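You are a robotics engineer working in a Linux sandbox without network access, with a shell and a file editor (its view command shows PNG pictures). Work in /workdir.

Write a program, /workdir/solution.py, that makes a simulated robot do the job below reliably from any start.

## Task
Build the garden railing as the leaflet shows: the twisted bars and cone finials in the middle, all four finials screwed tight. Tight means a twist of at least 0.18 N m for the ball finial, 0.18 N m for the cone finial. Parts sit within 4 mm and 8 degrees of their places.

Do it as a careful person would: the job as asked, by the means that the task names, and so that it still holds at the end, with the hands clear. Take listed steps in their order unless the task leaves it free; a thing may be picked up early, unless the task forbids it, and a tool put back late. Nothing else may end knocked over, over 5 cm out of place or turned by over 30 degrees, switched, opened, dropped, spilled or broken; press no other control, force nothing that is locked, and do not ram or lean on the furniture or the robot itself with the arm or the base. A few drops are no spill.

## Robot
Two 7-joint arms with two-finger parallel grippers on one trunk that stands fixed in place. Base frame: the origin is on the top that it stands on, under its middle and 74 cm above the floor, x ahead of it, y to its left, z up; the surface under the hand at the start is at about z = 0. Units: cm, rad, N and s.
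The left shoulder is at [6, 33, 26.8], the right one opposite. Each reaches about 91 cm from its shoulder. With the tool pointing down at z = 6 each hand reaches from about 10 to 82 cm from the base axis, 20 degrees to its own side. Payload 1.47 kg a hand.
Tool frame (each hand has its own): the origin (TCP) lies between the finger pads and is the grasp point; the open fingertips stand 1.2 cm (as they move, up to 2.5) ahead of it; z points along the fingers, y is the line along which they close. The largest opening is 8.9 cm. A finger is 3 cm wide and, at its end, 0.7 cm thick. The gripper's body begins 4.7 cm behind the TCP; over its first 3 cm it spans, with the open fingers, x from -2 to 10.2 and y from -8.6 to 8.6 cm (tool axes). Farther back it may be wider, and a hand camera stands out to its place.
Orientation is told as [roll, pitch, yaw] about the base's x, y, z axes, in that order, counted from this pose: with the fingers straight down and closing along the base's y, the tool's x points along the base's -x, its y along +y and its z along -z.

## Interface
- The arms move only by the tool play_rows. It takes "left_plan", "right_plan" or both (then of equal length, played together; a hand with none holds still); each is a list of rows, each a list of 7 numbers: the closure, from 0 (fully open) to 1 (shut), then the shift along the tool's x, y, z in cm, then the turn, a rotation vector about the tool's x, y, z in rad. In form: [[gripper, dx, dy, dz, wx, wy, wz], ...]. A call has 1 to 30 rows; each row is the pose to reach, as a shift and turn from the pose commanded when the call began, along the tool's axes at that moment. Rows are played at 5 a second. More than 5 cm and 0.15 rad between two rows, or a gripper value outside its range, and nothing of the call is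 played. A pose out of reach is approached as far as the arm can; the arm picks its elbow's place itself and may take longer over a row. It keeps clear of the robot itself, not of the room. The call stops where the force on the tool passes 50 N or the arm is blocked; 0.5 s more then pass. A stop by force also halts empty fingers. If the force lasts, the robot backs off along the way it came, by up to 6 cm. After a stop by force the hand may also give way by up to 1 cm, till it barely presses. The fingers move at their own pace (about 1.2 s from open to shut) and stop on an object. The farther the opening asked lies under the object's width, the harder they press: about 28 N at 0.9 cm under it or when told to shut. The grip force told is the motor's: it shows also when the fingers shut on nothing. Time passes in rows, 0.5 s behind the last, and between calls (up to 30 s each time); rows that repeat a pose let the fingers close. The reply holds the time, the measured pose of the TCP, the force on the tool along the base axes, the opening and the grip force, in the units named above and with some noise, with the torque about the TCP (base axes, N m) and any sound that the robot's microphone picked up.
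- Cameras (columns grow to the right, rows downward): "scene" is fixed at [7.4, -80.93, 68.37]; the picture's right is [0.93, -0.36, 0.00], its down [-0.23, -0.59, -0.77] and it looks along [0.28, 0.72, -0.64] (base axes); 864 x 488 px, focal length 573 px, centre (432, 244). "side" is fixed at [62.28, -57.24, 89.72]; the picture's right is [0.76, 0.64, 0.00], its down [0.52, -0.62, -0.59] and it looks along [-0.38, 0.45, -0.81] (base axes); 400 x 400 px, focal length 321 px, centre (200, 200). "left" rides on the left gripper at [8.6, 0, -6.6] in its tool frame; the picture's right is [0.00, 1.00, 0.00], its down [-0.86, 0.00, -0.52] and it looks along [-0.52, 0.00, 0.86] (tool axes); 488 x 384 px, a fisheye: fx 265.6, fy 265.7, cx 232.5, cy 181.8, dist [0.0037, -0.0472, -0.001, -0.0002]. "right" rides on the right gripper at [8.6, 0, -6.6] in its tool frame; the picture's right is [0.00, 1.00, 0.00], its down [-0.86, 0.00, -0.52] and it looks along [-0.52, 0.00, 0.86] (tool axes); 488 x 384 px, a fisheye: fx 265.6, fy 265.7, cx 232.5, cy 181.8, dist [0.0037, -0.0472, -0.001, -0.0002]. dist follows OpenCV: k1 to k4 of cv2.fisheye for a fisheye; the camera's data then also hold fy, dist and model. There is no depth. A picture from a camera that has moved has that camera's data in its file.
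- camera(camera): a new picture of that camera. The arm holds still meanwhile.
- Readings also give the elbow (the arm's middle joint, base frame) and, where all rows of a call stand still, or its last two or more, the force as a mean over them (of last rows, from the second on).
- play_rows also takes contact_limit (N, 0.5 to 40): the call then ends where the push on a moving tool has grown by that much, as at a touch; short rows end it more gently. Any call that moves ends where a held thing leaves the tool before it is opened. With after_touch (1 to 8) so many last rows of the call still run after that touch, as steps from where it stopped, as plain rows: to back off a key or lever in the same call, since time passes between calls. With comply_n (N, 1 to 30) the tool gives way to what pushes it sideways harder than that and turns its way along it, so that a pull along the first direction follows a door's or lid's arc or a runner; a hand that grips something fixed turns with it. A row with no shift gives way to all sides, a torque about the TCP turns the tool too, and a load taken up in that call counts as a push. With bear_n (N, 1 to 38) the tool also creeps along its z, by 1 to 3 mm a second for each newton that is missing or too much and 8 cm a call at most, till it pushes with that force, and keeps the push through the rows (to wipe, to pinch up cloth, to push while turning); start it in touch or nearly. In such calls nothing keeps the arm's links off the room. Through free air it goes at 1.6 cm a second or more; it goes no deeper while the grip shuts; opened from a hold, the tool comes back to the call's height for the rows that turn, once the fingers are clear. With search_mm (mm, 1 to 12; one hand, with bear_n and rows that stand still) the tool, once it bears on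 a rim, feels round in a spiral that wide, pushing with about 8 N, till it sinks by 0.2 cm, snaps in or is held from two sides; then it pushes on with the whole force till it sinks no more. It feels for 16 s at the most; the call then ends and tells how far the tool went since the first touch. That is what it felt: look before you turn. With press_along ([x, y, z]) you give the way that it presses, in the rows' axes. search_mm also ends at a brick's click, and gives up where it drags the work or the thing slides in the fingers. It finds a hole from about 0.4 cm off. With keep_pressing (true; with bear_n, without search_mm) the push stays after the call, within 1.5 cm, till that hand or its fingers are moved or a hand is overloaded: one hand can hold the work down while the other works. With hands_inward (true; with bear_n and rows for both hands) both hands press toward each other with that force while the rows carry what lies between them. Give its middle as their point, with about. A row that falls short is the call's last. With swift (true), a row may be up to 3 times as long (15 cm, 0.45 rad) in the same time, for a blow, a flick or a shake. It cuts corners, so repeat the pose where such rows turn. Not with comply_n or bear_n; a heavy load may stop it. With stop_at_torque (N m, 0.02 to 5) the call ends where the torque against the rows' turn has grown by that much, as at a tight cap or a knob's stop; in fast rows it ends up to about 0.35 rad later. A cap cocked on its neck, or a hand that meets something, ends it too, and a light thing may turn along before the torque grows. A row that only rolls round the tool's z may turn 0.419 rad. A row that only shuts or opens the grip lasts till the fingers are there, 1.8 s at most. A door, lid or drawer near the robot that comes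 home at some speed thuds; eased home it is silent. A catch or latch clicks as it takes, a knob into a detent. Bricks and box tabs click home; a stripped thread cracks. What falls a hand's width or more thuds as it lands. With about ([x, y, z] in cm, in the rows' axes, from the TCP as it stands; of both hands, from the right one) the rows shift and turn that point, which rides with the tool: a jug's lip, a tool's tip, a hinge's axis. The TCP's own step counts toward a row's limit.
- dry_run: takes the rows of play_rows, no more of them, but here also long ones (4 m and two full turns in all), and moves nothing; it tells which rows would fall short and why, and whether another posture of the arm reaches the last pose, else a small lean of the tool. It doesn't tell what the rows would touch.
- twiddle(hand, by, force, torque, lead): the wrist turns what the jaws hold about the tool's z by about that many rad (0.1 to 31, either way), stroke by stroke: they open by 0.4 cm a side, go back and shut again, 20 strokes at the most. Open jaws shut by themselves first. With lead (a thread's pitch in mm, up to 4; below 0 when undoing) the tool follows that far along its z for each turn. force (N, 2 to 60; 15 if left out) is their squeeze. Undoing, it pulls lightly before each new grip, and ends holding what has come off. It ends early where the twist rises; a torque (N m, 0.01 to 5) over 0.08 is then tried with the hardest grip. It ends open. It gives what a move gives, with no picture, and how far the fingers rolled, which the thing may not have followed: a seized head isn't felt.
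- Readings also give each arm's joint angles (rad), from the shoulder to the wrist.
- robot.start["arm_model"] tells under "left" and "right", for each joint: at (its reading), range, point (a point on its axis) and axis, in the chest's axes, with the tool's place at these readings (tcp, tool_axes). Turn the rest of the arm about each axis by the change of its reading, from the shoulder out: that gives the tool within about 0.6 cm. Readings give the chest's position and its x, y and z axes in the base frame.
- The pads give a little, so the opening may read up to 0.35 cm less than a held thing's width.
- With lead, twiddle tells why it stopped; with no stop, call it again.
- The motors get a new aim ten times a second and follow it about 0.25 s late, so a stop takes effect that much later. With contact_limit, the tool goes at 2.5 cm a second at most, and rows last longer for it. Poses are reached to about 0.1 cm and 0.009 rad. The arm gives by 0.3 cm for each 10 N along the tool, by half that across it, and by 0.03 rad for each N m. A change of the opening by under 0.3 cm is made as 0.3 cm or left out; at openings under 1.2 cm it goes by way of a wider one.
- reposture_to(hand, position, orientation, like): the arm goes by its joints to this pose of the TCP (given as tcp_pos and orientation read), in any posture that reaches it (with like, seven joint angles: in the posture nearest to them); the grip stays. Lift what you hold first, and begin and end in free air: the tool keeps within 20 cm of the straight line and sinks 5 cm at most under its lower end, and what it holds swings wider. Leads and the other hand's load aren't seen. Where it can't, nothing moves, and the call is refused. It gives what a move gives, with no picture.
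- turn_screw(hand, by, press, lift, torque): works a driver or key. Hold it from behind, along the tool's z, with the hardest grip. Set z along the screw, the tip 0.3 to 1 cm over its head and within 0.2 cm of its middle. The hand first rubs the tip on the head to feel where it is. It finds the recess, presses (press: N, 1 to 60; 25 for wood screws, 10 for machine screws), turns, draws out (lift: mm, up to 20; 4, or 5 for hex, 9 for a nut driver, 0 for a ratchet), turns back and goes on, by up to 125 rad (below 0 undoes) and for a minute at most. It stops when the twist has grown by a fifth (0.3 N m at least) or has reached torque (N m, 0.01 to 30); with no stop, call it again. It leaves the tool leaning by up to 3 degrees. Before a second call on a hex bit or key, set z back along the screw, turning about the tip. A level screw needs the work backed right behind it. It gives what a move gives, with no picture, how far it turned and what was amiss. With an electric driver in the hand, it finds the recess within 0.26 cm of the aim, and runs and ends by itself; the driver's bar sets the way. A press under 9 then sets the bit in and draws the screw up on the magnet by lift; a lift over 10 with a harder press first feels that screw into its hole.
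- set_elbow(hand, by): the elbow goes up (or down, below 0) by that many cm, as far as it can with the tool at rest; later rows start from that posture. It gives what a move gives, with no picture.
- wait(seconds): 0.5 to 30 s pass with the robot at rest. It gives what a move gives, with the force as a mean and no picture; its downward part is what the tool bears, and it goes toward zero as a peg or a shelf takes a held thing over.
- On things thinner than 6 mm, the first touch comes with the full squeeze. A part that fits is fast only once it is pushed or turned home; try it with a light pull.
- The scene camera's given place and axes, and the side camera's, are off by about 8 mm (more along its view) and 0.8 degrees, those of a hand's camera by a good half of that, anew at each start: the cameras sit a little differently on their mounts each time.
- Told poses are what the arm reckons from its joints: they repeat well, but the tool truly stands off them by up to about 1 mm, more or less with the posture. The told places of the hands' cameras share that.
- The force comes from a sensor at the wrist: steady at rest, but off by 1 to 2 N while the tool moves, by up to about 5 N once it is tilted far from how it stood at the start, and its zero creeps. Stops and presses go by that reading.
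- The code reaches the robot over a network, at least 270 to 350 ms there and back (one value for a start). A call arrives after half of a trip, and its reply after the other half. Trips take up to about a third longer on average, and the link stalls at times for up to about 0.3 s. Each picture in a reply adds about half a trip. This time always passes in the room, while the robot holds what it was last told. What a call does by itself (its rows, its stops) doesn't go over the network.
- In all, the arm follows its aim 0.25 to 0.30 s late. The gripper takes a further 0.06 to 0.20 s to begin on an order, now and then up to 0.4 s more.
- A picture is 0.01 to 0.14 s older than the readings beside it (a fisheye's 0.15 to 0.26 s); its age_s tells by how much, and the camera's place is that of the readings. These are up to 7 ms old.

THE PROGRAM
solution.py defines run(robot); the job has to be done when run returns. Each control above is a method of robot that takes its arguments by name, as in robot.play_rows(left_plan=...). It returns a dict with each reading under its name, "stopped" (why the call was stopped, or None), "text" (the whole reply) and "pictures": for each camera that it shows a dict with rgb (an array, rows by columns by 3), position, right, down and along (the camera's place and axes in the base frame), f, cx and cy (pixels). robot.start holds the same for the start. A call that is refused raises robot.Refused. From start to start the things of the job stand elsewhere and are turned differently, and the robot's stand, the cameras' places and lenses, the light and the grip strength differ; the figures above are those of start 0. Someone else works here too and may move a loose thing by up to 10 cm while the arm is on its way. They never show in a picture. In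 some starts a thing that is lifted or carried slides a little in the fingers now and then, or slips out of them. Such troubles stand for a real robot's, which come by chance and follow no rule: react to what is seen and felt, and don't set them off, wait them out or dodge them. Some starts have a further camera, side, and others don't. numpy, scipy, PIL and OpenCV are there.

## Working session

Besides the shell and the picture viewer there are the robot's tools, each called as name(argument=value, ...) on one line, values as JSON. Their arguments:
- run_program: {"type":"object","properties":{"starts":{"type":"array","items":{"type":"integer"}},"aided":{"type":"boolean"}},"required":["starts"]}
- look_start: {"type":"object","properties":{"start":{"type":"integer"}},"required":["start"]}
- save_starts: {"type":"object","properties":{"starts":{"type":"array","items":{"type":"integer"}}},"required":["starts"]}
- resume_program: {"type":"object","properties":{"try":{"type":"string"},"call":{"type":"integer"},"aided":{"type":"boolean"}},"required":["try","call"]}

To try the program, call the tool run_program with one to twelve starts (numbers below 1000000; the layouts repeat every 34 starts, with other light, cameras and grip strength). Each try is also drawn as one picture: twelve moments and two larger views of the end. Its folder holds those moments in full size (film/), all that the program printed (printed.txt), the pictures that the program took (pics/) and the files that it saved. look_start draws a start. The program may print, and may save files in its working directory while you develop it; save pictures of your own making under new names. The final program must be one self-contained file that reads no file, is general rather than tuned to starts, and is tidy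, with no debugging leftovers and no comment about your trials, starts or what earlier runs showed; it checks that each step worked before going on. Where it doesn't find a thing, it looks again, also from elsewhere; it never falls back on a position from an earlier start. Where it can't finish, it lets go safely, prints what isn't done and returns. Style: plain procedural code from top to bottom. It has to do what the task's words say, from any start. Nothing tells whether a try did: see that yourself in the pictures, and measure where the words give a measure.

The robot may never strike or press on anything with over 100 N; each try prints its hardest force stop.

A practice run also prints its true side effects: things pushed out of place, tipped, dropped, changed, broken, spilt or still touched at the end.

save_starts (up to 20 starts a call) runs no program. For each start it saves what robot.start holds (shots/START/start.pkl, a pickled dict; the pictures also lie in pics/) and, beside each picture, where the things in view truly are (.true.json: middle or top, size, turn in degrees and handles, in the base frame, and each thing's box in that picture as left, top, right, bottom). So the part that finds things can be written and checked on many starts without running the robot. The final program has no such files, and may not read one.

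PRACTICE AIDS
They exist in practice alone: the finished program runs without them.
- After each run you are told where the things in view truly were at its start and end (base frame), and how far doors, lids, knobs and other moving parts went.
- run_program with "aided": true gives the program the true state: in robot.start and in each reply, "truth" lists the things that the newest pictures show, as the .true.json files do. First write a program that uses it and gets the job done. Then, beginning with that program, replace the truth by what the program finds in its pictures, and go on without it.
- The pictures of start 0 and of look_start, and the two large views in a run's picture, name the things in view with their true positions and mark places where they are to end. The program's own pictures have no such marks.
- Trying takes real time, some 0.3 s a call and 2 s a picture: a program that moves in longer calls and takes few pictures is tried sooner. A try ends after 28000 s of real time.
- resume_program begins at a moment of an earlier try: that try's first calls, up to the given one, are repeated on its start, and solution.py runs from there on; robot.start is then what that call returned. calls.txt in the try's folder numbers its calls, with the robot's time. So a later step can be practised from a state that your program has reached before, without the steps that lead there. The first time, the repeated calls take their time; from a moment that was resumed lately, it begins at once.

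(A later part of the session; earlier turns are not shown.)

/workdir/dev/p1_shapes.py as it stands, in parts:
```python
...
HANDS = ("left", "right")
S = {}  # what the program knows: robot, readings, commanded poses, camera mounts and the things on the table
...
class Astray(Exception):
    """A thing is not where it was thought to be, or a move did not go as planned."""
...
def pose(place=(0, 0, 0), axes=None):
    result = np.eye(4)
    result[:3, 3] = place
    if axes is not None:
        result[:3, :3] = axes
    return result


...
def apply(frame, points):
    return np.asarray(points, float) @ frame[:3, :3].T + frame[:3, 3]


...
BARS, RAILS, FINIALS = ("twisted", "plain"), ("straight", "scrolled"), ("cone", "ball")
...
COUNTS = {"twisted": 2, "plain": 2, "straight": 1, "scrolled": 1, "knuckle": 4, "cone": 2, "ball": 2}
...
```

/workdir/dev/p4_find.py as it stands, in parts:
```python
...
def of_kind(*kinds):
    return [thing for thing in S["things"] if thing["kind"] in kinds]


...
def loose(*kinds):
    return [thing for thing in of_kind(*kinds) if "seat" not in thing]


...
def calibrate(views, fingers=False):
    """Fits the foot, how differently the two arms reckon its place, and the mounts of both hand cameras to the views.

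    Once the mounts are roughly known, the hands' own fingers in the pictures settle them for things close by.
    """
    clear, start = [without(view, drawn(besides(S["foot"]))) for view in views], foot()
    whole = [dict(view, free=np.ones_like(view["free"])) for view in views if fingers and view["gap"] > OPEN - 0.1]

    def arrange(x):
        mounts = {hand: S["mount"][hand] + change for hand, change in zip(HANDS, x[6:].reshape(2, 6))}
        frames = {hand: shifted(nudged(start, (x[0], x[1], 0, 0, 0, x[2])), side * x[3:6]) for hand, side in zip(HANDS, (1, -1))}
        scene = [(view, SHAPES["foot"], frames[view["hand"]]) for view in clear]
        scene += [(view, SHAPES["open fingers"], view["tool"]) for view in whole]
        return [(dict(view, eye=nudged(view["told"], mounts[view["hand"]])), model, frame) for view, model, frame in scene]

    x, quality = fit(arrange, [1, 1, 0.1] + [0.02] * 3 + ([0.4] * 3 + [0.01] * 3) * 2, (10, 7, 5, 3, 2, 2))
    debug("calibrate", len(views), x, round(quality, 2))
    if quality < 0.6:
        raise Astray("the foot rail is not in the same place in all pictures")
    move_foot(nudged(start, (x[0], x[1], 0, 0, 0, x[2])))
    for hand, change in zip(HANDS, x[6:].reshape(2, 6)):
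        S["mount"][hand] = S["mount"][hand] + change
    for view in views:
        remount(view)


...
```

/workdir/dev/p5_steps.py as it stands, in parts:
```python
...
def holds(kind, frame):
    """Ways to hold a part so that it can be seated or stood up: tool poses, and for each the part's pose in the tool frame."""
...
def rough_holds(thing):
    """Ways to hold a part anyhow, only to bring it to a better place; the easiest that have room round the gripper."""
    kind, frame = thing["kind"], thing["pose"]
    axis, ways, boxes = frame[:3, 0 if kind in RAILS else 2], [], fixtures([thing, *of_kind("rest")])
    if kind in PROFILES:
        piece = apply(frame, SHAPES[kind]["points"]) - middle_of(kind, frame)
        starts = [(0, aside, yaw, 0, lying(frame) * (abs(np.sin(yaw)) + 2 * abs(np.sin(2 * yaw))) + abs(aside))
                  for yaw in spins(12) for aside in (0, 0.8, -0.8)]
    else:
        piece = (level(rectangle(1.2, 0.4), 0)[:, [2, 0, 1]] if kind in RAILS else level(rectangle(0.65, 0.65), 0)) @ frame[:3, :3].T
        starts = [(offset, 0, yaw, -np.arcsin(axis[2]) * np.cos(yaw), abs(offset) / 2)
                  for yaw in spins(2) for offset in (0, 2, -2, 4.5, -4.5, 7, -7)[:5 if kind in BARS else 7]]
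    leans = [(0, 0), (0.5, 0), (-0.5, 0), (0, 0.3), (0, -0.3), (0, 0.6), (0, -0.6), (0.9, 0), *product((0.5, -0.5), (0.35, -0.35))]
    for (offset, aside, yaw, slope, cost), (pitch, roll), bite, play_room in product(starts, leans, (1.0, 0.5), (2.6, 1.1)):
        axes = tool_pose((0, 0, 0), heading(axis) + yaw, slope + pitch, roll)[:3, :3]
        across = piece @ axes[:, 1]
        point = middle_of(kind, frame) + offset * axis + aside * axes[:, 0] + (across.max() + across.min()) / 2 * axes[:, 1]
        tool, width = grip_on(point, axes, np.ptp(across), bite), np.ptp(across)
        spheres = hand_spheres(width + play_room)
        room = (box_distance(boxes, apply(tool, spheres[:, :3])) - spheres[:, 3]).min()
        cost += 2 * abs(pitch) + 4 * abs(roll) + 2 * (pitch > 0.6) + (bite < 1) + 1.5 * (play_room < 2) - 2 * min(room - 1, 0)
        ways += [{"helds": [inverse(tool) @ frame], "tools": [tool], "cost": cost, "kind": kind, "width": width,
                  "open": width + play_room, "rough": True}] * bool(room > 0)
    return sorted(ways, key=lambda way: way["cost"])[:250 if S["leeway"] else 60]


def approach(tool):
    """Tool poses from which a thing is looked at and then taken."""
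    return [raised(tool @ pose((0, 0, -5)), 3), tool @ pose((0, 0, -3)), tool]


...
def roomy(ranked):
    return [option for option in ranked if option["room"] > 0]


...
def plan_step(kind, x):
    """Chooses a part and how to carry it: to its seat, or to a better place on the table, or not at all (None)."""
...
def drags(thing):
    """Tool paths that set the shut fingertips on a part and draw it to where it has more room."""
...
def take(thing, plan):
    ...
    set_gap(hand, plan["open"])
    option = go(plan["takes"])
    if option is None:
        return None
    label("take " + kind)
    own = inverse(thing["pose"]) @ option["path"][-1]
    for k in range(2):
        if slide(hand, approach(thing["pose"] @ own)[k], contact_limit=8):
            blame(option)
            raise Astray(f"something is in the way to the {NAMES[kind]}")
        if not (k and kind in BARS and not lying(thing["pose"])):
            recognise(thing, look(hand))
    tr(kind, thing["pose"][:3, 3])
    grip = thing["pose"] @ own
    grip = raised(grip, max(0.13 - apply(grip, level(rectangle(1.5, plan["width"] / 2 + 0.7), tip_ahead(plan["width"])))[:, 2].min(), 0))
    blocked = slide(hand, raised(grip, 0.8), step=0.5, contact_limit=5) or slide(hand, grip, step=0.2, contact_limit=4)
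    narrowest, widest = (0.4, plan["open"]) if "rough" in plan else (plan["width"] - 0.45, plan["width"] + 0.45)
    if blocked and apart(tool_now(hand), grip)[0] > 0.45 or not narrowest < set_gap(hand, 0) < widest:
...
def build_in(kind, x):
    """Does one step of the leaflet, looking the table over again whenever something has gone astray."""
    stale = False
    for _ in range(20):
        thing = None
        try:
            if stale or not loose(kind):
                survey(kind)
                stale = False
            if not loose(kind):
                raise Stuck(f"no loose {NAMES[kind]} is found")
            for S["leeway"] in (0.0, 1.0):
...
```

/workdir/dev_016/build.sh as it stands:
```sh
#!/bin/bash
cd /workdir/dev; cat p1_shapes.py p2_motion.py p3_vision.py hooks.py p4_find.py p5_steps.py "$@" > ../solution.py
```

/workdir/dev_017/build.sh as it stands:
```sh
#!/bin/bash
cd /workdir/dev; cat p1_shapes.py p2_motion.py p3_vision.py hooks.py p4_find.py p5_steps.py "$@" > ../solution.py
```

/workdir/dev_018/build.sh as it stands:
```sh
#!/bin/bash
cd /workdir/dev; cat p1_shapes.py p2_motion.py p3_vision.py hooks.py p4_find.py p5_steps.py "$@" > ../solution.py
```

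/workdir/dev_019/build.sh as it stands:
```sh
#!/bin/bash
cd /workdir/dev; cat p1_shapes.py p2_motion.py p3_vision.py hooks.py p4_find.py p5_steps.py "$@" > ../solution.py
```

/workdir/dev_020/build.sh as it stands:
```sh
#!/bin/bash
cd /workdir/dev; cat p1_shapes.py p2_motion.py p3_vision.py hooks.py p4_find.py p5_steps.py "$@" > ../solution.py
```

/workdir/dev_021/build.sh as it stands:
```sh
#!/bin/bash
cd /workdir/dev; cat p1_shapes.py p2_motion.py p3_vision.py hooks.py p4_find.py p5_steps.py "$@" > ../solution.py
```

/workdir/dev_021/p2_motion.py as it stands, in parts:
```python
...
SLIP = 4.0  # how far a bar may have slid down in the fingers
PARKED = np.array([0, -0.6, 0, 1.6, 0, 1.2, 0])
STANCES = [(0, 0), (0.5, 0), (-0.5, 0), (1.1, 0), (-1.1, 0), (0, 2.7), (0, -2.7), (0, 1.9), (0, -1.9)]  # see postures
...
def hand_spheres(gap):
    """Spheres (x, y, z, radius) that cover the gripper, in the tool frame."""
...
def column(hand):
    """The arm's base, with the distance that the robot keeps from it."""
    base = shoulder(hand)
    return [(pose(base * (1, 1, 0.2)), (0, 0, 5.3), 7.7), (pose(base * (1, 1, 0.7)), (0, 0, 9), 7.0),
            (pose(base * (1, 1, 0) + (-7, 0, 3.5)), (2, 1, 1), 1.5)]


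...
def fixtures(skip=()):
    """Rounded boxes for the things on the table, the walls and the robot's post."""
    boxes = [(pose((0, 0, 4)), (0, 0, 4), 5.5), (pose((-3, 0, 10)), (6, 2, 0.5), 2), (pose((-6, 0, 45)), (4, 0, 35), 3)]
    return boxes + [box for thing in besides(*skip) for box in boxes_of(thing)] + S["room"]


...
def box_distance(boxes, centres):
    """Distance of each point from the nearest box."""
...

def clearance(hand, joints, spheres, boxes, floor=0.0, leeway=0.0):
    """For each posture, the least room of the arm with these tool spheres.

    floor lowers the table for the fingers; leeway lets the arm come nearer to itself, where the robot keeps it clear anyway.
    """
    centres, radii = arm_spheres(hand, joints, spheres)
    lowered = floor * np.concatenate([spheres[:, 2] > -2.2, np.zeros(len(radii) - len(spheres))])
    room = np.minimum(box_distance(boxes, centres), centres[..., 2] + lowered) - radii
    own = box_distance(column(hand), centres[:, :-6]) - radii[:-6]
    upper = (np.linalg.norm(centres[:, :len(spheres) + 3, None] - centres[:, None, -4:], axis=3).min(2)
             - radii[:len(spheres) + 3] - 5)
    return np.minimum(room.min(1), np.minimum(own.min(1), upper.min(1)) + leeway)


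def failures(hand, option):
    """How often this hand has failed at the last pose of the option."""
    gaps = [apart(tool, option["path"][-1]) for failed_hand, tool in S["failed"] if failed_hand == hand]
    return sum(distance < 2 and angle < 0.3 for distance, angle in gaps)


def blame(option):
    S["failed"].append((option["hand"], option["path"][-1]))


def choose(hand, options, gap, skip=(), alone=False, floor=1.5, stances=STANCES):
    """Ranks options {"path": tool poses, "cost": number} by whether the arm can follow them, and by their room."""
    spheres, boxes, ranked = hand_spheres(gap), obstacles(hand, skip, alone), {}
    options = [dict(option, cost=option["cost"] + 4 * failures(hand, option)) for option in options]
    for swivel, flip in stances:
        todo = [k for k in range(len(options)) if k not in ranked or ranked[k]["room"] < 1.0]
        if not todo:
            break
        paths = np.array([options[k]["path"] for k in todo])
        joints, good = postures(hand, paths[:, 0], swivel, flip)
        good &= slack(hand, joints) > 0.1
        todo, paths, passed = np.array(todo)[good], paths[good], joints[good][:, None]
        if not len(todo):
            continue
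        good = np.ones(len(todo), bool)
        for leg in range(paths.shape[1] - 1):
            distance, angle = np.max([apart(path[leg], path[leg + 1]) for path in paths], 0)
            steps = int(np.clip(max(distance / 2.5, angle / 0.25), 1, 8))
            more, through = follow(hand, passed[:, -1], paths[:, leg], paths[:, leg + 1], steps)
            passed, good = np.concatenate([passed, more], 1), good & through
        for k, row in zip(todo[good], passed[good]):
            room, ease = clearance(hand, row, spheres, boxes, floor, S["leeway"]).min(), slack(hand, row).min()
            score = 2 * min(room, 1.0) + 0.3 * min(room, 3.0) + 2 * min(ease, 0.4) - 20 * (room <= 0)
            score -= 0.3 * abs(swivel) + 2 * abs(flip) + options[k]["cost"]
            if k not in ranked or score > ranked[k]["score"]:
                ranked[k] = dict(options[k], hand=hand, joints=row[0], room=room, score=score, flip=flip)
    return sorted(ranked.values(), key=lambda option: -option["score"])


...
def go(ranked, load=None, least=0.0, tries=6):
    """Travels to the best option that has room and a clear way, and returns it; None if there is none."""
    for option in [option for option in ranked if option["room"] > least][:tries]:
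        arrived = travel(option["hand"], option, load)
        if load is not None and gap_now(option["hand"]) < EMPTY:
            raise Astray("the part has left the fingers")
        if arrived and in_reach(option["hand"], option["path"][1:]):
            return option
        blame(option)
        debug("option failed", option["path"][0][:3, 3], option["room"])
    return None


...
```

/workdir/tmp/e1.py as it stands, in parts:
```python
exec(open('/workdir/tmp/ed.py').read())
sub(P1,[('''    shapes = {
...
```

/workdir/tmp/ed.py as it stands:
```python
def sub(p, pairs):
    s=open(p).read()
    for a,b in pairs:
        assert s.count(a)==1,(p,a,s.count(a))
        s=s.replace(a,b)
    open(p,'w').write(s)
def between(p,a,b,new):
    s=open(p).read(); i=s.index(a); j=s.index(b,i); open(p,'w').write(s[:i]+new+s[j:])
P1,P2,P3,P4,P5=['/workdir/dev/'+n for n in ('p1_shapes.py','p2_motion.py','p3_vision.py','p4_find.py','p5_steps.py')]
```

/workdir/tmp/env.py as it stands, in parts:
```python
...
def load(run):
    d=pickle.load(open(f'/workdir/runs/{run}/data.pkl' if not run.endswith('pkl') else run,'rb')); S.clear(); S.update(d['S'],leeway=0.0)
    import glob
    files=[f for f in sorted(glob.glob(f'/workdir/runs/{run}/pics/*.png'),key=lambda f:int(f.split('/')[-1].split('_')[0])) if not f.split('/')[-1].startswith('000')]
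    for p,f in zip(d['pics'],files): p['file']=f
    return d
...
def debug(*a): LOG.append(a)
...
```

```bash
cd /workdir && python3 - <<'E'
exec(open('tmp/ed.py').read())
sub(P4,[("    if quality < 0.6:\n        raise Astray(\"the foot rail is not in the same","    if quality < (0.45 if fingers else 0.6):\n        raise Astray(\"the foot rail is not in the same")])
E
dev/build.sh; cat > tmp/y1.py <<'E'
exec(open('/workdir/tmp/env.py').read())
import time
d=load('021_start282'); S['failed']=[]; S['parked']=dict.fromkeys(HANDS,True)
print([(t['kind'],t['pose'][:3,3].round(1)) for t in loose(*COUNTS)])
th=loose('cone')[0]
for S['leeway'] in (0.,1.):
  t0=time.time()
  for H in (holds('cone',th['pose']),rough_holds(th)):
    for h in H:
        for hand in HANDS:
            grips=[{'path':approach(t),'cost':0} for t in h['tools']]
            for o in choose(hand,grips,h['open'],skip=[th],alone=True):
                if o['room']>-0.3:
                    T=o['path'][-1]; sp=hand_spheres(h['open']); c=apply(T,sp[:,:3])
                    print(S['leeway'],hand,'rough' in h,round(h['cost'],1),round(h['open'],1),'room %.2f'%o['room'],'own %.2f'%(box_distance(column('left'),c)-sp[:,3]).min(),T[:3,3].round(1),T[:3,2].round(2),T[:3,1].round(2),o['flip'])
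  print(time.time()-t0)
  r=[option for hand in HANDS for option in choose(hand, drags(th), 0, skip=[th, *of_kind("rest")], alone=True)]
  for o in sorted(roomy(r), key=lambda option: -option["score"])[:6]: print('drag',o['hand'],round(o['room'],2),round(o['score'],1),o['path'][1][:3,3].round(1),o['path'][1][:3,2].round(2),(o['path'][2]-o['path'][1])[:3,3].round(1))
E
timeout 560 python3 tmp/y1.py
```

```text
[('cone', array([16.8, 31.2,  1.7])), ('ball', array([25.1, 30.8,  1.2])), ('ball', array([22.2, 22.3,  1.2]))]
0.0 left False 3.2 5.2 room -0.07 own -0.07 [17.5 33.8  3.6] [-0.5  -0.49 -0.72] [-0.85  0.11  0.51] 0
0.0 left False 3.2 5.2 room -0.07 own -0.07 [17.5 33.8  3.6] [-0.5  -0.49 -0.72] [ 0.85 -0.11 -0.51] 0
0.0 left False 6.2 3.9 room 0.37 own 0.37 [17.5 33.8  3.6] [-0.5  -0.49 -0.72] [-0.85  0.11  0.51] 0
0.0 left False 6.2 3.9 room 0.37 own 0.37 [17.5 33.8  3.6] [-0.5  -0.49 -0.72] [ 0.85 -0.11 -0.51] 0
9.356951236724854
drag left 1.8 -3.5 [17.9 32.9  5.6] [-0.43  0.   -0.9 ] [ 0. -5.  0.]
drag left 1.47 -3.6 [17.9 32.9  5.6] [-0.43  0.   -0.9 ] [ 0. -5.  0.]
drag left 1.47 -3.6 [17.9 32.9  5.6] [-0.43  0.   -0.9 ] [ 0. -5.  0.]
drag left 0.17 -5.0 [17.3 32.9  5.8] [-0.2   0.   -0.98] [ 0. -5.  0.]
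1.0 left False 2.4 5.2 room -0.27 own -1.18 [17.3 33.8  3.5] [-0.33 -0.51 -0.8 ] [-0.94  0.08  0.34] 0
1.0 left False 3.2 5.2 room 0.93 own -0.07 [17.5 33.8  3.6] [-0.5  -0.49 -0.72] [-0.85  0.11  0.51] 0
1.0 left False 2.4 5.2 room -0.27 own -1.18 [17.3 33.8  3.5] [-0.33 -0.51 -0.8 ] [ 0.94 -0.08 -0.34] 0
1.0 left False 3.2 5.2 room 0.93 own -0.07 [17.5 33.8  3.6] [-0.5  -0.49 -0.72] [ 0.85 -0.11 -0.51] 0
1.0 left False 5.4 3.9 room 0.20 own -0.73 [17.3 33.8  3.5] [-0.33 -0.51 -0.8 ] [-0.94  0.08  0.34] 0
1.0 left False 6.2 3.9 room 1.37 own 0.37 [17.5 33.8  3.6] [-0.5  -0.49 -0.72] [-0.85  0.11  0.51] 0
1.0 left False 5.4 3.9 room 0.20 own -0.73 [17.3 33.8  3.5] [-0.33 -0.51 -0.8 ] [ 0.94 -0.08 -0.34] 0
1.0 left False 6.2 3.9 room 1.37 own 0.37 [17.5 33.8  3.6] [-0.5  -0.49 -0.72] [ 0.85 -0.11 -0.51] 0
1.0 left True 2.4 5.3 room -0.09 own -1.01 [17.3 33.7  3.5] [-0.35 -0.44 -0.82] [-0.94  0.18  0.3 ] 0
1.0 left True 2.4 5.3 room -0.09 own -1.01 [17.3 33.7  3.5] [-0.35 -0.44 -0.82] [ 0.94 -0.18 -0.3 ] 0
1.0 left True 2.6 5.3 room 0.83 own -0.00 [17.6 33.3  3.3] [-0.56  0.01 -0.83] [-0.83  0.01  0.56] 0
1.0 left True 2.6 5.3 room 0.83 own -0.00 [17.6 33.3  3.3] [-0.56  0.01 -0.83] [ 0.83 -0.01 -0.56] 0
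1.0 left True 2.7 8.2 room 0.41 own 2.05 [17.1 33.8  2.7] [-0.48  0.01 -0.88] [-0.02 -1.    0.  ] 0
1.0 left True 2.8 8.2 room 1.11 own 1.39 [16.4 33.8  2.8] [-0.48  0.01 -0.88] [-0.02 -1.    0.  ] 0
1.0 left True 3.2 5.3 room 0.99 own 0.02 [17.6 34.1  3.3] [-0.56  0.01 -0.83] [-0.83  0.01  0.56] 0
1.0 left True 3.2 5.3 room 0.24 own -0.68 [17.4 34.4  3.5] [-0.35 -0.44 -0.82] [-0.94  0.18  0.3 ] 0
1.0 left True 3.2 5.3 room 0.99 own 0.02 [17.6 34.1  3.3] [-0.56  0.01 -0.83] [ 0.83 -0.01 -0.56] 0
1.0 left True 3.2 5.3 room 0.24 own -0.68 [17.4 34.4  3.5] [-0.35 -0.44 -0.82] [ 0.94 -0.18 -0.3 ] 0
1.0 left True 3.2 6.4 room 0.11 own -0.89 [17.1 33.6  3. ] [-0.25 -0.41 -0.88] [ 0.86 -0.51  0.  ] 0
1.0 left True 3.2 6.4 room 0.11 own -0.89 [17.1 33.6  3. ] [-0.25 -0.41 -0.88] [-0.86  0.51  0.  ] 0
1.0 left True 3.4 5.3 room 0.16 own -0.76 [17.5 33.9  3.5] [-0.35 -0.44 -0.82] [-0.94  0.18  0.3 ] 0
1.0 left True 3.4 8.2 room -0.18 own -0.47 [16.8 34.3  3.9] [-0.01 -0.56 -0.83] [-0.01 -0.83  0.56] 0
1.0 left True 3.4 8.2 room 1.72 own 2.05 [17.  34.2  3.7] [-0.46 -0.34 -0.82] [ 0.15 -0.94  0.3 ] 0
1.0 left True 3.4 8.0 room 0.97 own 1.36 [17.1 33.2  3.7] [-0.44  0.35 -0.82] [-0.18 -0.94 -0.3 ] 0
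1.0 left True 3.4 5.3 room 0.16 own -0.76 [17.5 33.9  3.5] [-0.35 -0.44 -0.82] [ 0.94 -0.18 -0.3 ] 0
27.156999111175537
drag left 0.32 -0.5 [17.9 32.9  5.6] [-0.43  0.   -0.9 ] [ 0. -5.  0.]
drag left 0.32 -0.5 [17.9 32.9  5.6] [-0.43  0.   -0.9 ] [ 0. -5.  0.]
drag left 0.32 -0.6 [17.9 32.9  5.6] [-0.43  0.   -0.9 ] [ 0. -5.  0.]
drag left 1.17 -3.3 [17.3 32.9  5.8] [-0.2   0.   -0.98] [ 0. -5.  0.]
drag left 0.5 -4.2 [17.3 32.9  5.8] [-0.2   0.   -0.98] [ 0. -5.  0.]
drag left 0.5 -4.2 [17.3 32.9  5.8] [-0.2   0.   -0.98] [ 0. -5.  0.]
```

```bash
cd /workdir && python3 - <<'E'
exec(open('tmp/ed.py').read())
sub(P2,[
("""            (pose(base * (1, 1, 0) + (-7, 0, 3.5)), (2, 1, 1), 1.5)]""",
 """            (pose(base * (1, 1, 0) + (0.9, 0, 0)), (0, 0, 3), 7.7), (pose(base * (1, 1, 0) + (-7, 0, 3.5)), (2, 1, 1), 1.5)]"""),
("""    return np.minimum(room.min(1), np.minimum(own.min(1), upper.min(1)) + leeway)
""","""    return np.minimum(room.min(1), eased(np.minimum(own.min(1), upper.min(1)), leeway))
"""),
("""def clearance(hand,""",'''def eased(room, leeway):
    """Room that is short of 1 cm, made to look less short."""
    return room + leeway * np.maximum(1 - room, 0) / 2


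def clearance(hand,'''),
('''def blame(option):
    S["failed"].append((option["hand"], option["path"][-1]))
''','''def blame(option, times=1):
    S["failed"] += [(option["hand"], option["path"][-1])] * times
'''),
("""    options = [dict(option, cost=option["cost"] + 4 * failures(hand, option)) for option in options]
""","""    counts = [failures(hand, option) for option in options]
    options = [dict(option, cost=option["cost"] + 4 * count) for option, count in zip(options, counts) if count < GIVE_UP]
"""),
("""        blame(option)
        debug("option failed\"""","""        blame(option, GIVE_UP if arrived else 1)
        debug("option failed\""""),
("""PARKED = np""","""GIVE_UP = 3  # after so many failures a pose is not tried again in the same step
PARKED = np"""),
])
sub(P5,[
("""        room = (box_distance(boxes, apply(tool, spheres[:, :3])) - spheres[:, 3]).min()
""","""        room, own = [(box_distance(each, apply(tool, spheres[:, :3])) - spheres[:, 3]).min() for each in (boxes, bases)]
        room = min(room, eased(own, S["leeway"]))
"""),
("""    axis, ways, boxes = frame[:3, 0 if kind in RAILS else 2], [], fixtures([thing, *of_kind("rest")])
""","""    axis, ways = frame[:3, 0 if kind in RAILS else 2], []
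    boxes, bases = fixtures([thing, *of_kind("rest")]), column("left") + column("right")
"""),
("""    stale = False
    for _ in range(20):""","""    stale, S["failed"] = False, []
    for _ in range(30):"""),
])
E
dev/build.sh; cat > tmp/y2.py <<'E'
exec(open('/workdir/tmp/env.py').read())
import time
d=load('021_start282'); S['failed']=[]; S['parked']=dict.fromkeys(HANDS,True)
for _ in range(6):
  t0=time.time()
  for S['leeway'] in (0.,1.):
    th,plan=plan_step('cone',4.0)
    if plan: break
  if not plan: print('drag'); break
  o=plan['takes'][0]; T=o['path'][-1]
  print(S['leeway'],plan['hand'],'rough' in plan,round(plan['cost'],1),round(plan['open'],1),'room %.2f'%o['room'],round(plan['score'],1),T[:3,3].round(1),T[:3,2].round(2),T[:3,1].round(2),round(time.time()-t0))
  blame(o,3)
E
timeout 560 python3 tmp/y2.py
```

```text
0.0 left True 2.7 8.2 room 0.41 0.1 [17.1 33.8  2.7] [-0.48  0.01 -0.88] [-0.02 -1.    0.  ] 11
0.0 left True 3.4 8.2 room 1.01 0.8 [17.  34.2  3.7] [-0.46 -0.34 -0.82] [ 0.15 -0.94  0.3 ] 11
0.0 left True 4.2 8.0 room 1.19 0.0 [17.8 33.2  3.7] [-0.44  0.35 -0.82] [-0.18 -0.94 -0.3 ] 11
0.0 left True 5.8 7.9 room 1.00 -1.4 [17.8 33.6  3.7] [-0.56  0.08 -0.82] [ 0.31 -0.9  -0.3 ] 13
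0.0 left True 6.1 8.0 room 0.13 -4.0 [17.6 34.   2.8] [-0.42 -0.23 -0.88] [ 0.49 -0.87  0.  ] 13
0.0 left True 6.5 8.2 room 0.66 -2.9 [18.  33.5  3.7] [-0.56 -0.06 -0.82] [-0.34 -0.89  0.3 ] 13
```

```bash
cd /workdir && python3 tmp/lint.py; timeout 500 python3 tmp/f4.py '020_start263' 2>&1 | tail -8; cat tmp/m1.py | head -30
```

```text
unused [] longest 282 lines 2579
020_start263 | str e0.1,0.0 t0/0 ; scr e0.1,-0.0 t29/32 | miss [] asked 8 min 0.73 33
exec(open('/workdir/tmp/mock.py').read())
import glob
for run in ('019_start239','019_start240','019_start245','019_start246','019_start247','019_start249','016_start201'):
    R=mock(run); out=[]
    for kind,x in STEPS[-4:]:
        have=[t for t in built() if t['kind']==kind and t['seat'][0,3]==x]
        thing=have[0] if have else {'kind':kind,'pose':foot()@pose((x,0,19.3))}
        if not have: S['things'].append(thing)
        R.width=GRIPS[kind][1]; R.torque=False; t0=time.time(); R.calls.clear()
        ok=fasten(thing,x); out.append((kind[0],x,ok,S['busy'][0],R.calls.count('swing'),R.calls.count('twiddle'),round(time.time()-t0,1)))
    print(run,out,[l for l in LOG if 'route' in l[0] or 'failed' in l[0]])
```

```bash
cd /workdir && dev/build.sh && cp -r dev dev_022 && python3 -c "import ast;ast.parse(open('solution.py').read())"
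```

```text
(no output)
```

run_program(starts=[306,309,312,316,321,322,323,324,325,326], aided=true)

```text
start 306: the program ran to its end; ended at 2525 s after 930 calls; force stops 0; side effects: none; picture: runs/022_start306/film.png
truly, at the start (base frame, cm): foot rail middle [28.2, 1.2, 2.3], turned -176.0 degrees; plain bar middle [41.8, 36.2, 10.3], turned -91.0 degrees; copper knuckle middle [11.6, -16.2, 1.5], turned 59.0 degrees; twisted bar middle [41.9, 41.2, 10.3], turned -91.0 degrees; copper knuckle middle [22.9, -14.6, 1.5], turned 48.0 degrees; twisted bar middle [41.7, 31.2, 10.3], turned -91.0 degrees; copper knuckle middle [25.4, -43.0, 1.5], turned -121.0 degrees; plain bar middle [41.6, 26.2, 10.3], turned -91.0 degrees; copper knuckle middle [17.1, -10.9, 1.5], turned 127.0 degrees; straight rail middle [38.4, -28.4, 1.6], turned -91.0 degrees; scrolled rail middle [50.2, -27.6, 1.6], turned 77.0 degrees; ball finial middle [41.1, 14.2, 1.2], turned 62.0 degrees; cone finial middle [32.8, 38.0, 1.2], turned -18.0 degrees; cone finial middle [16.7, 23.8, 1.2], turned 96.0 degrees; ball finial middle [26.9, 43.5, 1.2], turned -36.0 degrees; bar block middle [41.8, 33.7, 2.0], turned -91.0 degrees
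truly, at the end (base frame, cm): foot rail middle [28.2, 1.2, 2.3], turned -176.0 degrees; plain bar middle [40.2, 2.1, 10.7], turned -88.0 degrees; copper knuckle middle [32.1, 1.5, 17.0], turned -146.0 degrees; twisted bar middle [24.2, 0.9, 10.7], turned 92.0 degrees; copper knuckle middle [16.2, 0.2, 17.0], turned 52.0 degrees; twisted bar middle [32.2, 1.5, 10.7], turned -88.0 degrees; copper knuckle middle [40.2, 2.1, 17.0], turned -86.0 degrees; plain bar middle [16.2, 0.3, 10.7], turned -88.0 degrees; copper knuckle middle [24.2, 0.9, 17.0], turned 42.0 degrees; straight rail middle [28.3, 1.1, 15.1], turned 4.0 degrees; scrolled rail middle [28.2, 1.1, 20.1], turned 5.0 degrees; ball finial middle [16.2, 0.3, 21.3], turned 77.0 degrees; cone finial middle [32.2, 1.5, 22.0], turned 131.0 degrees; cone finial middle [24.2, 0.9, 22.0], turned -16.0 degrees; ball finial middle [40.2, 2.1, 21.3], turned 153.0 degrees
the ball finial cannot be gripped as planned; looking again
The railing is built and all four finials are tight.
real time 2693 cpu 143 MB 251

start 309: the program ran to its end; ended at 2660 s after 951 calls; force stops 0; side effects: none; picture: runs/022_start309/film.png
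truly, at the start (base frame, cm): foot rail middle [22.9, -8.4, 2.3], turned -176.0 degrees; plain bar middle [44.4, 22.8, 10.3], turned -96.0 degrees; copper knuckle middle [29.5, -27.9, 1.5], turned 22.0 degrees; twisted bar middle [45.0, 27.7, 10.3], turned -96.0 degrees; copper knuckle middle [15.7, -36.9, 1.5], turned 173.0 degrees; twisted bar middle [43.9, 17.8, 10.3], turned -96.0 degrees; copper knuckle middle [32.5, -40.5, 1.5], turned 175.0 degrees; plain bar middle [43.4, 12.8, 10.3], turned -96.0 degrees; copper knuckle middle [21.2, -34.3, 1.5], turned -8.0 degrees; straight rail middle [38.5, -41.8, 1.6], turned -91.0 degrees; scrolled rail middle [44.9, -42.0, 2.8], turned -91.0 degrees; ball finial middle [21.8, 13.1, 1.2], turned 54.0 degrees; cone finial middle [33.3, 35.4, 1.2], turned 114.0 degrees; cone finial middle [12.0, 7.1, 2.8], turned -95.0 degrees; ball finial middle [20.8, 23.0, 1.2], turned 146.0 degrees; railing leaflet middle [61.2, -16.5, 13.3], turned -96.0 degrees
truly, at the end (base frame, cm): foot rail middle [23.0, -8.4, 2.3], turned -176.0 degrees; plain bar middle [35.0, -7.5, 10.7], turned -88.0 degrees; copper knuckle middle [27.0, -8.1, 17.0], turned -2.0 degrees; twisted bar middle [19.0, -8.7, 10.7], turned 92.0 degrees; copper knuckle middle [34.9, -7.5, 17.0], turned 117.0 degrees; twisted bar middle [27.0, -8.1, 10.7], turned 92.0 degrees; copper knuckle middle [11.0, -9.2, 17.0], turned -40.0 degrees; plain bar middle [11.0, -9.2, 10.7], turned 92.0 degrees; copper knuckle middle [19.1, -8.7, 17.0], turned -34.0 degrees; straight rail middle [23.0, -8.4, 15.1], turned -176.0 degrees; scrolled rail middle [23.0, -8.3, 20.1], turned 4.0 degrees; ball finial middle [11.0, -9.2, 21.3], turned -119.0 degrees; cone finial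 middle [27.0, -8.1, 22.0], turned 101.0 degrees; cone finial middle [19.0, -8.7, 22.0], turned 99.0 degrees; ball finial middle [35.0, -7.5, 21.3], turned -57.0 degrees
the part has left the fingers; looking again
the knuckle is not where it was; looking again
the cone finial has left the fingers; looking again
The railing is built and all four finials are tight.
real time 3119 cpu 237 MB 274

start 312: the program ran to its end; ended at 2624 s after 1020 calls; force stops 0; side effects: none; picture: runs/022_start312/film.png
truly, at the start (base frame, cm): foot rail middle [28.5, -17.0, 2.3], turned -90.0 degrees; plain bar middle [42.0, 3.5, 10.3], turned -81.0 degrees; copper knuckle middle [14.2, -15.6, 1.5], turned 166.0 degrees; twisted bar middle [41.3, 8.4, 10.3], turned -81.0 degrees; copper knuckle middle [15.9, -51.8, 1.5], turned -156.0 degrees; twisted bar middle [42.8, -1.5, 10.3], turned -81.0 degrees; copper knuckle middle [33.8, -38.3, 1.5], turned -55.0 degrees; plain bar middle [43.6, -6.4, 10.3], turned -81.0 degrees; copper knuckle middle [16.5, -38.8, 1.5], turned 83.0 degrees; straight rail middle [39.5, -42.1, 1.6], turned -86.0 degrees; scrolled rail middle [48.3, -31.2, 2.0], turned 97.0 degrees; ball finial middle [28.4, 11.2, 2.0], turned -79.0 degrees; cone finial middle [13.2, 23.4, 1.2], turned -26.0 degrees; cone finial middle [14.0, 0.6, 1.2], turned -5.0 degrees; ball finial middle [25.4, 5.6, 1.2], turned 148.0 degrees; rail rest middle [42.6, -41.9, 0.6], turned -86.0 degrees
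truly, at the end (base frame, cm): foot rail middle [28.5, -17.0, 2.3], turned -90.0 degrees; plain bar middle [28.5, -29.0, 10.7], turned 178.0 degrees; twisted bar middle [28.5, -21.0, 10.7], turned 178.0 degrees; copper knuckle middle [28.6, -21.0, 17.0], turned -6.0 degrees; twisted bar middle [28.5, -13.0, 10.7], turned -2.0 degrees; copper knuckle middle [28.5, -29.1, 17.0], turned 155.0 degrees; plain bar middle [28.5, -5.0, 10.7], turned -3.0 degrees; copper knuckle middle [28.5, -5.0, 17.0], turned -157.0 degrees; straight rail middle [28.5, -17.0, 15.1], turned -90.0 degrees; scrolled rail middle [28.5, -17.0, 20.1], turned -90.0 degrees; ball finial middle [28.5, -29.0, 21.3], turned 159.0 degrees; cone finial middle [28.5, -13.0, 22.0], turned 121.0 degrees; cone finial middle [28.5, -21.0, 22.0], turned 95.0 degrees; ball finial middle [28.5, -5.0, 21.3], turned -123.0 degrees
the scrolled rail cannot be gripped as planned; looking again
the scrolled rail cannot be gripped as planned; looking again
the scrolled rail cannot be gripped as planned; looking again
The railing is built and all four finials are tight.
real time 2852 cpu 186 MB 234

start 316: the program ran to its end; ended at 2825 s after 1115 calls; force stops 0; side effects: none; picture: runs/022_start316/film.png
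truly, at the start (base frame, cm): foot rail middle [23.5, -2.0, 2.3], turned -90.0 degrees; plain bar middle [38.4, 28.9, 10.3], turned -58.0 degrees; copper knuckle middle [9.5, -23.5, 1.5], turned -20.0 degrees; twisted bar middle [35.8, 33.2, 10.3], turned -58.0 degrees; copper knuckle middle [28.4, -27.9, 1.5], turned 72.0 degrees; twisted bar middle [41.1, 24.7, 10.3], turned -58.0 degrees; copper knuckle middle [26.4, -53.5, 1.5], turned 49.0 degrees; plain bar middle [43.7, 20.4, 10.3], turned -58.0 degrees; copper knuckle middle [21.4, -42.3, 1.5], turned -47.0 degrees; straight rail middle [36.0, -25.8, 1.6], turned -80.0 degrees; scrolled rail middle [46.7, -26.8, 1.6], turned 93.0 degrees; ball finial middle [21.3, 20.4, 1.2], turned -25.0 degrees; cone finial middle [16.8, 33.8, 1.2], turned 180.0 degrees; cone finial middle [5.6, 11.0, 1.2], turned 156.0 degrees; ball finial middle [25.6, 28.9, 1.2], turned 18.0 degrees; rail rest middle [39.1, -25.2, 0.6], turned -80.0 degrees
truly, at the end (base frame, cm): foot rail middle [23.5, -2.0, 2.3], turned -90.0 degrees; plain bar middle [23.5, 10.0, 10.7], turned 88.0 degrees; copper knuckle middle [23.5, 10.0, 17.0], turned -173.0 degrees; twisted bar middle [23.5, -6.0, 10.7], turned 178.0 degrees; copper knuckle middle [23.6, -6.0, 17.0], turned -164.0 degrees; twisted bar middle [23.5, 2.0, 10.7], turned 178.0 degrees; copper knuckle middle [23.5, -13.9, 17.0], turned 48.0 degrees; plain bar middle [23.5, -14.0, 10.7], turned -2.0 degrees; copper knuckle middle [23.5, 2.0, 17.0], turned -135.0 degrees; straight rail middle [23.5, -2.0, 15.1], turned -90.0 degrees; scrolled rail middle [23.6, -2.0, 20.1], turned 90.0 degrees; ball finial middle [23.5, 10.0, 21.3], turned -147.0 degrees; cone finial middle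 [23.5, 2.0, 22.0], turned -176.0 degrees; cone finial middle [23.5, -6.0, 22.0], turned 11.0 degrees; ball finial middle [23.5, -14.0, 21.3], turned 60.0 degrees
the part has left the fingers; looking again
the knuckle is not where it was; looking again
The railing is built and all four finials are tight.
real time 2999 cpu 218 MB 236

start 321: the program ran to its end; ended at 3767 s after 1481 calls; force stops 0; side effects: none; picture: runs/022_start321/film.png
truly, at the start (base frame, cm): foot rail middle [26.1, -6.7, 2.3], turned -13.0 degrees; plain bar middle [47.9, 24.9, 10.3], turned -100.0 degrees; copper knuckle middle [7.0, -20.6, 1.5], turned -65.0 degrees; twisted bar middle [48.8, 29.8, 10.3], turned -100.0 degrees; copper knuckle middle [31.5, -52.4, 1.5], turned -137.0 degrees; twisted bar middle [47.0, 20.0, 10.3], turned -100.0 degrees; copper knuckle middle [12.1, -46.7, 1.5], turned 58.0 degrees; plain bar middle [46.2, 15.1, 10.3], turned -100.0 degrees; copper knuckle middle [54.6, -40.4, 1.5], turned 59.0 degrees; straight rail middle [37.6, -37.4, 1.6], turned -85.0 degrees; scrolled rail middle [44.0, -36.8, 2.8], turned -85.0 degrees; ball finial middle [25.0, 11.7, 2.0], turned -73.0 degrees; cone finial middle [16.3, 30.6, 1.2], turned -140.0 degrees; cone finial middle [19.5, 9.5, 1.2], turned 0.0 degrees; ball finial middle [37.0, 26.5, 2.0], turned -58.0 degrees; rail rest middle [40.8, -37.1, 0.6], turned -85.0 degrees
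truly, at the end (base frame, cm): foot rail middle [26.1, -6.7, 2.3], turned -13.0 degrees; plain bar middle [37.8, -9.4, 10.7], turned 75.0 degrees; copper knuckle middle [14.4, -4.0, 17.0], turned 12.0 degrees; twisted bar middle [30.0, -7.6, 10.7], turned -105.0 degrees; copper knuckle middle [30.0, -7.6, 17.0], turned 150.0 degrees; twisted bar middle [22.2, -5.8, 10.7], turned 75.0 degrees; copper knuckle middle [22.2, -5.8, 17.0], turned -45.0 degrees; plain bar middle [14.4, -4.0, 10.7], turned -15.0 degrees; copper knuckle middle [37.8, -9.4, 17.0], turned -166.0 degrees; straight rail middle [26.1, -6.6, 15.1], turned 167.0 degrees; scrolled rail middle [26.1, -6.6, 20.1], turned -13.0 degrees; ball finial middle [14.4, -4.0, 21.3], turned 61.0 degrees; cone finial middle [22.2, -5.8, 22.0], turned 83.0 degrees; cone finial middle [30.0, -7.6, 22.0], turned 117.0 degrees; ball finial middle [37.8, -9.4, 21.3], turned 48.0 degrees
The plain bar does not show in its seat; looking for it on the table.
the plain bar is not where it was; looking again
the plain bar is not where it was; looking again
the plain bar cannot be gripped as planned; looking again
the part has left the fingers; looking again
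the scrolled rail does not go in; looking again
there is no way for the scrolled rail; trying another way to put it down
The railing is built and all four finials are tight.
real time 3946 cpu 283 MB 286

start 322: the program ran to its end; ended at 2566 s after 1112 calls; force stops 0; side effects: none; picture: runs/022_start322/film.png
truly, at the start (base frame, cm): foot rail middle [26.2, -12.2, 2.3], turned 0.0 degrees; plain bar middle [45.0, 17.0, 10.3], turned -106.0 degrees; copper knuckle middle [21.5, -55.6, 1.5], turned -63.0 degrees; twisted bar middle [46.3, 21.8, 10.3], turned -106.0 degrees; copper knuckle middle [56.4, -48.7, 1.5], turned -175.0 degrees; twisted bar middle [43.6, 12.2, 10.3], turned -106.0 degrees; copper knuckle middle [26.8, -29.3, 1.5], turned 174.0 degrees; plain bar middle [42.2, 7.4, 10.3], turned -106.0 degrees; copper knuckle middle [22.0, -69.1, 1.5], turned -20.0 degrees; straight rail middle [43.6, -39.4, 1.6], turned -94.0 degrees; scrolled rail middle [34.2, -54.5, 1.6], turned -92.0 degrees; ball finial middle [30.2, 1.1, 1.2], turned -59.0 degrees; cone finial middle [13.3, 9.1, 1.2], turned -2.0 degrees; cone finial middle [16.0, 2.3, 1.2], turned -64.0 degrees; ball finial middle [26.7, 20.7, 1.2], turned -8.0 degrees; rail rest middle [46.8, -39.6, 0.6], turned -94.0 degrees
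truly, at the end (base frame, cm): foot rail middle [26.2, -12.2, 2.3], turned 0.0 degrees; plain bar middle [14.2, -12.2, 10.7], turned -90.0 degrees; copper knuckle middle [30.2, -12.2, 17.0], turned -93.0 degrees; twisted bar middle [22.3, -12.2, 10.7], turned 90.0 degrees; copper knuckle middle [22.3, -12.2, 17.0], turned -85.0 degrees; twisted bar middle [30.2, -12.2, 10.7], turned -90.0 degrees; copper knuckle middle [38.2, -12.3, 17.0], turned 113.0 degrees; plain bar middle [38.2, -12.3, 10.7], turned 0.0 degrees; copper knuckle middle [14.3, -12.1, 17.0], turned 73.0 degrees; straight rail middle [26.3, -12.3, 15.1], turned -180.0 degrees; scrolled rail middle [26.3, -12.3, 20.1], turned 180.0 degrees; ball finial middle [30.2, 1.1, 1.2], turned -59.0 degrees; cone finial middle [13.3, 9.1, 1.2], turned -2.0 degrees; cone finial middle [21.5, 6.9, 1.2], turned -121.0 degrees; ball finial middle [26.7, 20.7, 1.2], turned -8.0 degrees
Stopped: the cone finial cannot be fitted. Not done: cone finial, cone finial, ball finial, ball finial.
real time 2598 cpu 541 MB 266

start 323: the program ran to its end; ended at 2447 s after 866 calls; force stops 0; side effects: none; picture: runs/022_start323/film.png
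truly, at the start (base frame, cm): foot rail middle [42.0, 15.6, 2.3], turned -171.0 degrees; plain bar middle [75.2, -15.9, 10.3], turned 167.0 degrees; copper knuckle middle [36.6, -20.6, 1.5], turned 91.0 degrees; twisted bar middle [80.1, -17.0, 10.3], turned 167.0 degrees; copper knuckle middle [6.7, -13.7, 1.5], turned 164.0 degrees; twisted bar middle [70.4, -14.8, 10.3], turned 167.0 degrees; copper knuckle middle [18.4, 7.5, 1.5], turned -84.0 degrees; plain bar middle [65.5, -13.6, 10.3], turned 167.0 degrees; copper knuckle middle [8.9, 0.6, 1.5], turned -150.0 degrees; straight rail middle [24.0, -8.2, 1.6], turned 171.0 degrees; scrolled rail middle [6.7, 16.6, 1.6], turned 18.0 degrees; ball finial middle [51.5, -9.7, 1.2], turned -162.0 degrees; cone finial middle [75.2, 14.8, 2.8], turned -169.0 degrees; cone finial middle [57.2, -1.5, 1.2], turned 144.0 degrees; ball finial middle [75.0, 3.4, 2.0], turned -171.0 degrees; railing leaflet middle [41.5, -36.6, 13.3], turned -180.0 degrees
truly, at the end (base frame, cm): foot rail middle [42.0, 15.6, 2.3], turned -171.0 degrees; plain bar middle [53.9, 17.6, 10.7], turned -83.0 degrees; copper knuckle middle [38.1, 15.0, 17.0], turned -20.0 degrees; twisted bar middle [46.0, 16.3, 10.7], turned -83.0 degrees; copper knuckle middle [53.9, 17.6, 17.0], turned 143.0 degrees; twisted bar middle [38.1, 15.0, 10.7], turned -82.0 degrees; copper knuckle middle [30.2, 13.7, 17.0], turned -105.0 degrees; plain bar middle [30.2, 13.7, 10.7], turned 97.0 degrees; copper knuckle middle [45.9, 16.3, 17.0], turned 39.0 degrees; straight rail middle [42.1, 15.6, 15.1], turned 9.0 degrees; scrolled rail middle [42.1, 15.6, 20.1], turned 9.0 degrees; ball finial middle [30.2, 13.7, 21.3], turned 159.0 degrees; cone finial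 middle [38.1, 15.0, 22.0], turned -180.0 degrees; cone finial middle [46.0, 16.3, 22.0], turned -169.0 degrees; ball finial middle [53.9, 17.6, 21.3], turned 44.0 degrees
the ball finial is not where it was; looking again
The railing is built and all four finials are tight.
real time 2748 cpu 163 MB 276

start 324: the program ran to its end; ended at 2583 s after 949 calls; force stops 0; side effects: none; picture: runs/022_start324/film.png
truly, at the start (base frame, cm): foot rail middle [21.8, -6.9, 2.3], turned -89.0 degrees; plain bar middle [38.3, 15.8, 10.3], turned -104.0 degrees; copper knuckle middle [33.5, -19.3, 1.5], turned -5.0 degrees; twisted bar middle [39.5, 20.7, 10.3], turned -104.0 degrees; copper knuckle middle [17.5, -27.4, 1.5], turned -147.0 degrees; twisted bar middle [37.2, 11.0, 10.3], turned -104.0 degrees; copper knuckle middle [54.4, -30.3, 1.5], turned -175.0 degrees; plain bar middle [36.0, 6.1, 10.3], turned -104.0 degrees; copper knuckle middle [29.2, -49.0, 1.5], turned -132.0 degrees; straight rail middle [39.2, -34.9, 1.6], turned -87.0 degrees; scrolled rail middle [45.6, -34.6, 2.8], turned -87.0 degrees; ball finial middle [13.0, 18.8, 1.2], turned 11.0 degrees; cone finial middle [37.8, 37.5, 2.8], turned -57.0 degrees; cone finial middle [23.4, 12.3, 2.8], turned -101.0 degrees; ball finial middle [30.9, 32.2, 1.2], turned -106.0 degrees; bar block middle [37.8, 13.4, 2.0], turned -104.0 degrees
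truly, at the end (base frame, cm): foot rail middle [21.8, -6.9, 2.3], turned -89.0 degrees; plain bar middle [21.9, -18.9, 10.7], turned -1.0 degrees; copper knuckle middle [21.8, -11.0, 17.0], turned -123.0 degrees; twisted bar middle [21.8, -10.9, 10.7], turned -1.0 degrees; copper knuckle middle [21.6, 5.1, 17.0], turned -55.0 degrees; twisted bar middle [21.7, -2.9, 10.7], turned 179.0 degrees; copper knuckle middle [22.0, -18.9, 17.0], turned -81.0 degrees; plain bar middle [21.6, 5.1, 10.7], turned -92.0 degrees; copper knuckle middle [21.7, -2.9, 17.0], turned -134.0 degrees; straight rail middle [21.8, -7.0, 15.1], turned -89.0 degrees; scrolled rail middle [21.8, -6.9, 20.1], turned -89.0 degrees; ball finial middle [21.9, -18.9, 21.3], turned 162.0 degrees; cone finial middle [21.8, -10.9, 22.0], turned -135.0 degrees; cone finial middle [21.7, -2.9, 22.0], turned 56.0 degrees; ball finial middle [21.6, 5.1, 21.3], turned 60.0 degrees
there is no way for the ball finial; looking again
the ball finial has left the fingers; trying another way to put it down
the part has left the fingers; trying another way to put it down
there is no way for the ball finial; looking again
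there is no way for the ball finial; trying another way to put it down
The railing is built and all four finials are tight.
real time 2825 cpu 221 MB 274

start 325: the program ran to its end; ended at 2795 s after 1022 calls; force stops 0; side effects: none; picture: runs/022_start325/film.png
truly, at the start (base frame, cm): foot rail middle [31.4, -1.7, 2.3], turned 159.0 degrees; plain bar middle [40.5, 28.6, 10.3], turned -102.0 degrees; copper knuckle middle [6.5, -50.1, 1.5], turned -151.0 degrees; twisted bar middle [41.6, 33.5, 10.3], turned -102.0 degrees; copper knuckle middle [29.6, -44.5, 1.5], turned 0.0 degrees; twisted bar middle [39.5, 23.7, 10.3], turned -102.0 degrees; copper knuckle middle [25.6, -24.1, 1.5], turned 25.0 degrees; plain bar middle [38.5, 18.8, 10.3], turned -102.0 degrees; copper knuckle middle [24.2, -36.0, 1.5], turned 150.0 degrees; straight rail middle [42.4, -36.0, 1.6], turned -80.0 degrees; scrolled rail middle [51.3, -43.0, 2.8], turned 92.0 degrees; ball finial middle [11.2, 16.9, 1.2], turned 10.0 degrees; cone finial middle [16.9, 24.6, 2.8], turned -88.0 degrees; cone finial middle [23.1, 14.9, 2.8], turned -68.0 degrees; ball finial middle [22.1, 30.6, 2.0], turned -75.0 degrees; bar block middle [40.0, 26.1, 2.0], turned -102.0 degrees
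truly, at the end (base frame, cm): foot rail middle [31.3, -1.7, 2.3], turned 159.0 degrees; plain bar middle [20.1, 2.6, 10.7], turned 67.0 degrees; copper knuckle middle [27.7, -0.4, 17.0], turned -82.0 degrees; twisted bar middle [35.1, -3.1, 10.7], turned -112.0 degrees; copper knuckle middle [42.6, -6.0, 17.0], turned -81.0 degrees; twisted bar middle [27.6, -0.3, 10.7], turned 67.0 degrees; copper knuckle middle [20.2, 2.5, 17.0], turned -67.0 degrees; plain bar middle [42.6, -6.0, 10.7], turned 68.0 degrees; copper knuckle middle [35.1, -3.1, 17.0], turned -51.0 degrees; straight rail middle [31.3, -1.7, 15.1], turned -21.0 degrees; scrolled rail middle [31.3, -1.7, 20.1], turned 159.0 degrees; ball finial middle [20.1, 2.6, 21.3], turned -13.0 degrees; cone finial middle [27.6, -0.3, 22.0], turned 14.0 degrees; cone finial middle [35.1, -3.1, 22.0], turned -169.0 degrees; ball finial middle [42.6, -5.9, 21.3], turned 112.0 degrees
the part has left the fingers; looking again
the scrolled rail cannot be gripped as planned; looking again
the part has left the fingers; looking again
The railing is built and all four finials are tight.
real time 3122 cpu 219 MB 245

start 326: the program ran to its end; ended at 2398 s after 851 calls; force stops 0; side effects: none; picture: runs/022_start326/film.png
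truly, at the start (base frame, cm): foot rail middle [26.8, -9.3, 2.3], turned -90.0 degrees; plain bar middle [44.6, 27.6, 10.3], turned -80.0 degrees; copper knuckle middle [32.6, -57.0, 1.5], turned -169.0 degrees; twisted bar middle [43.7, 32.5, 10.3], turned -80.0 degrees; copper knuckle middle [51.4, -8.4, 1.5], turned 64.0 degrees; twisted bar middle [45.4, 22.6, 10.3], turned -80.0 degrees; copper knuckle middle [9.2, -20.5, 1.5], turned 86.0 degrees; plain bar middle [46.3, 17.7, 10.3], turned -80.0 degrees; copper knuckle middle [22.3, -33.3, 1.5], turned 90.0 degrees; straight rail middle [39.2, -28.6, 1.6], turned -84.0 degrees; scrolled rail middle [43.1, -4.2, 1.6], turned 97.0 degrees; ball finial middle [19.7, 18.8, 2.0], turned -70.0 degrees; cone finial middle [32.3, 21.4, 2.8], turned -68.0 degrees; cone finial middle [31.6, 10.4, 1.2], turned 100.0 degrees; ball finial middle [35.9, 31.3, 1.2], turned -93.0 degrees; bar block middle [45.0, 25.1, 2.0], turned -80.0 degrees
truly, at the end (base frame, cm): foot rail middle [26.8, -9.3, 2.3], turned -90.0 degrees; plain bar middle [26.8, -21.3, 10.7], turned 178.0 degrees; copper knuckle middle [26.8, -13.4, 17.0], turned 100.0 degrees; twisted bar middle [26.8, -5.3, 10.7], turned -2.0 degrees; copper knuckle middle [26.8, -21.3, 17.0], turned 153.0 degrees; twisted bar middle [26.8, -13.3, 10.7], turned 178.0 degrees; copper knuckle middle [26.9, 2.7, 17.0], turned 86.0 degrees; plain bar middle [26.9, 2.7, 10.7], turned 177.0 degrees; copper knuckle middle [26.9, -5.4, 17.0], turned 0.0 degrees; straight rail middle [26.8, -9.3, 15.1], turned -90.0 degrees; scrolled rail middle [26.9, -9.3, 20.1], turned -90.0 degrees; ball finial middle [26.8, -21.3, 21.3], turned -98.0 degrees; cone finial middle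 [26.8, -13.3, 22.0], turned -149.0 degrees; cone finial middle [26.8, -5.3, 22.0], turned 5.0 degrees; ball finial middle [26.9, 2.7, 21.3], turned -124.0 degrees
The railing is built and all four finials are tight.
real time 2594 cpu 147 MB 238
```

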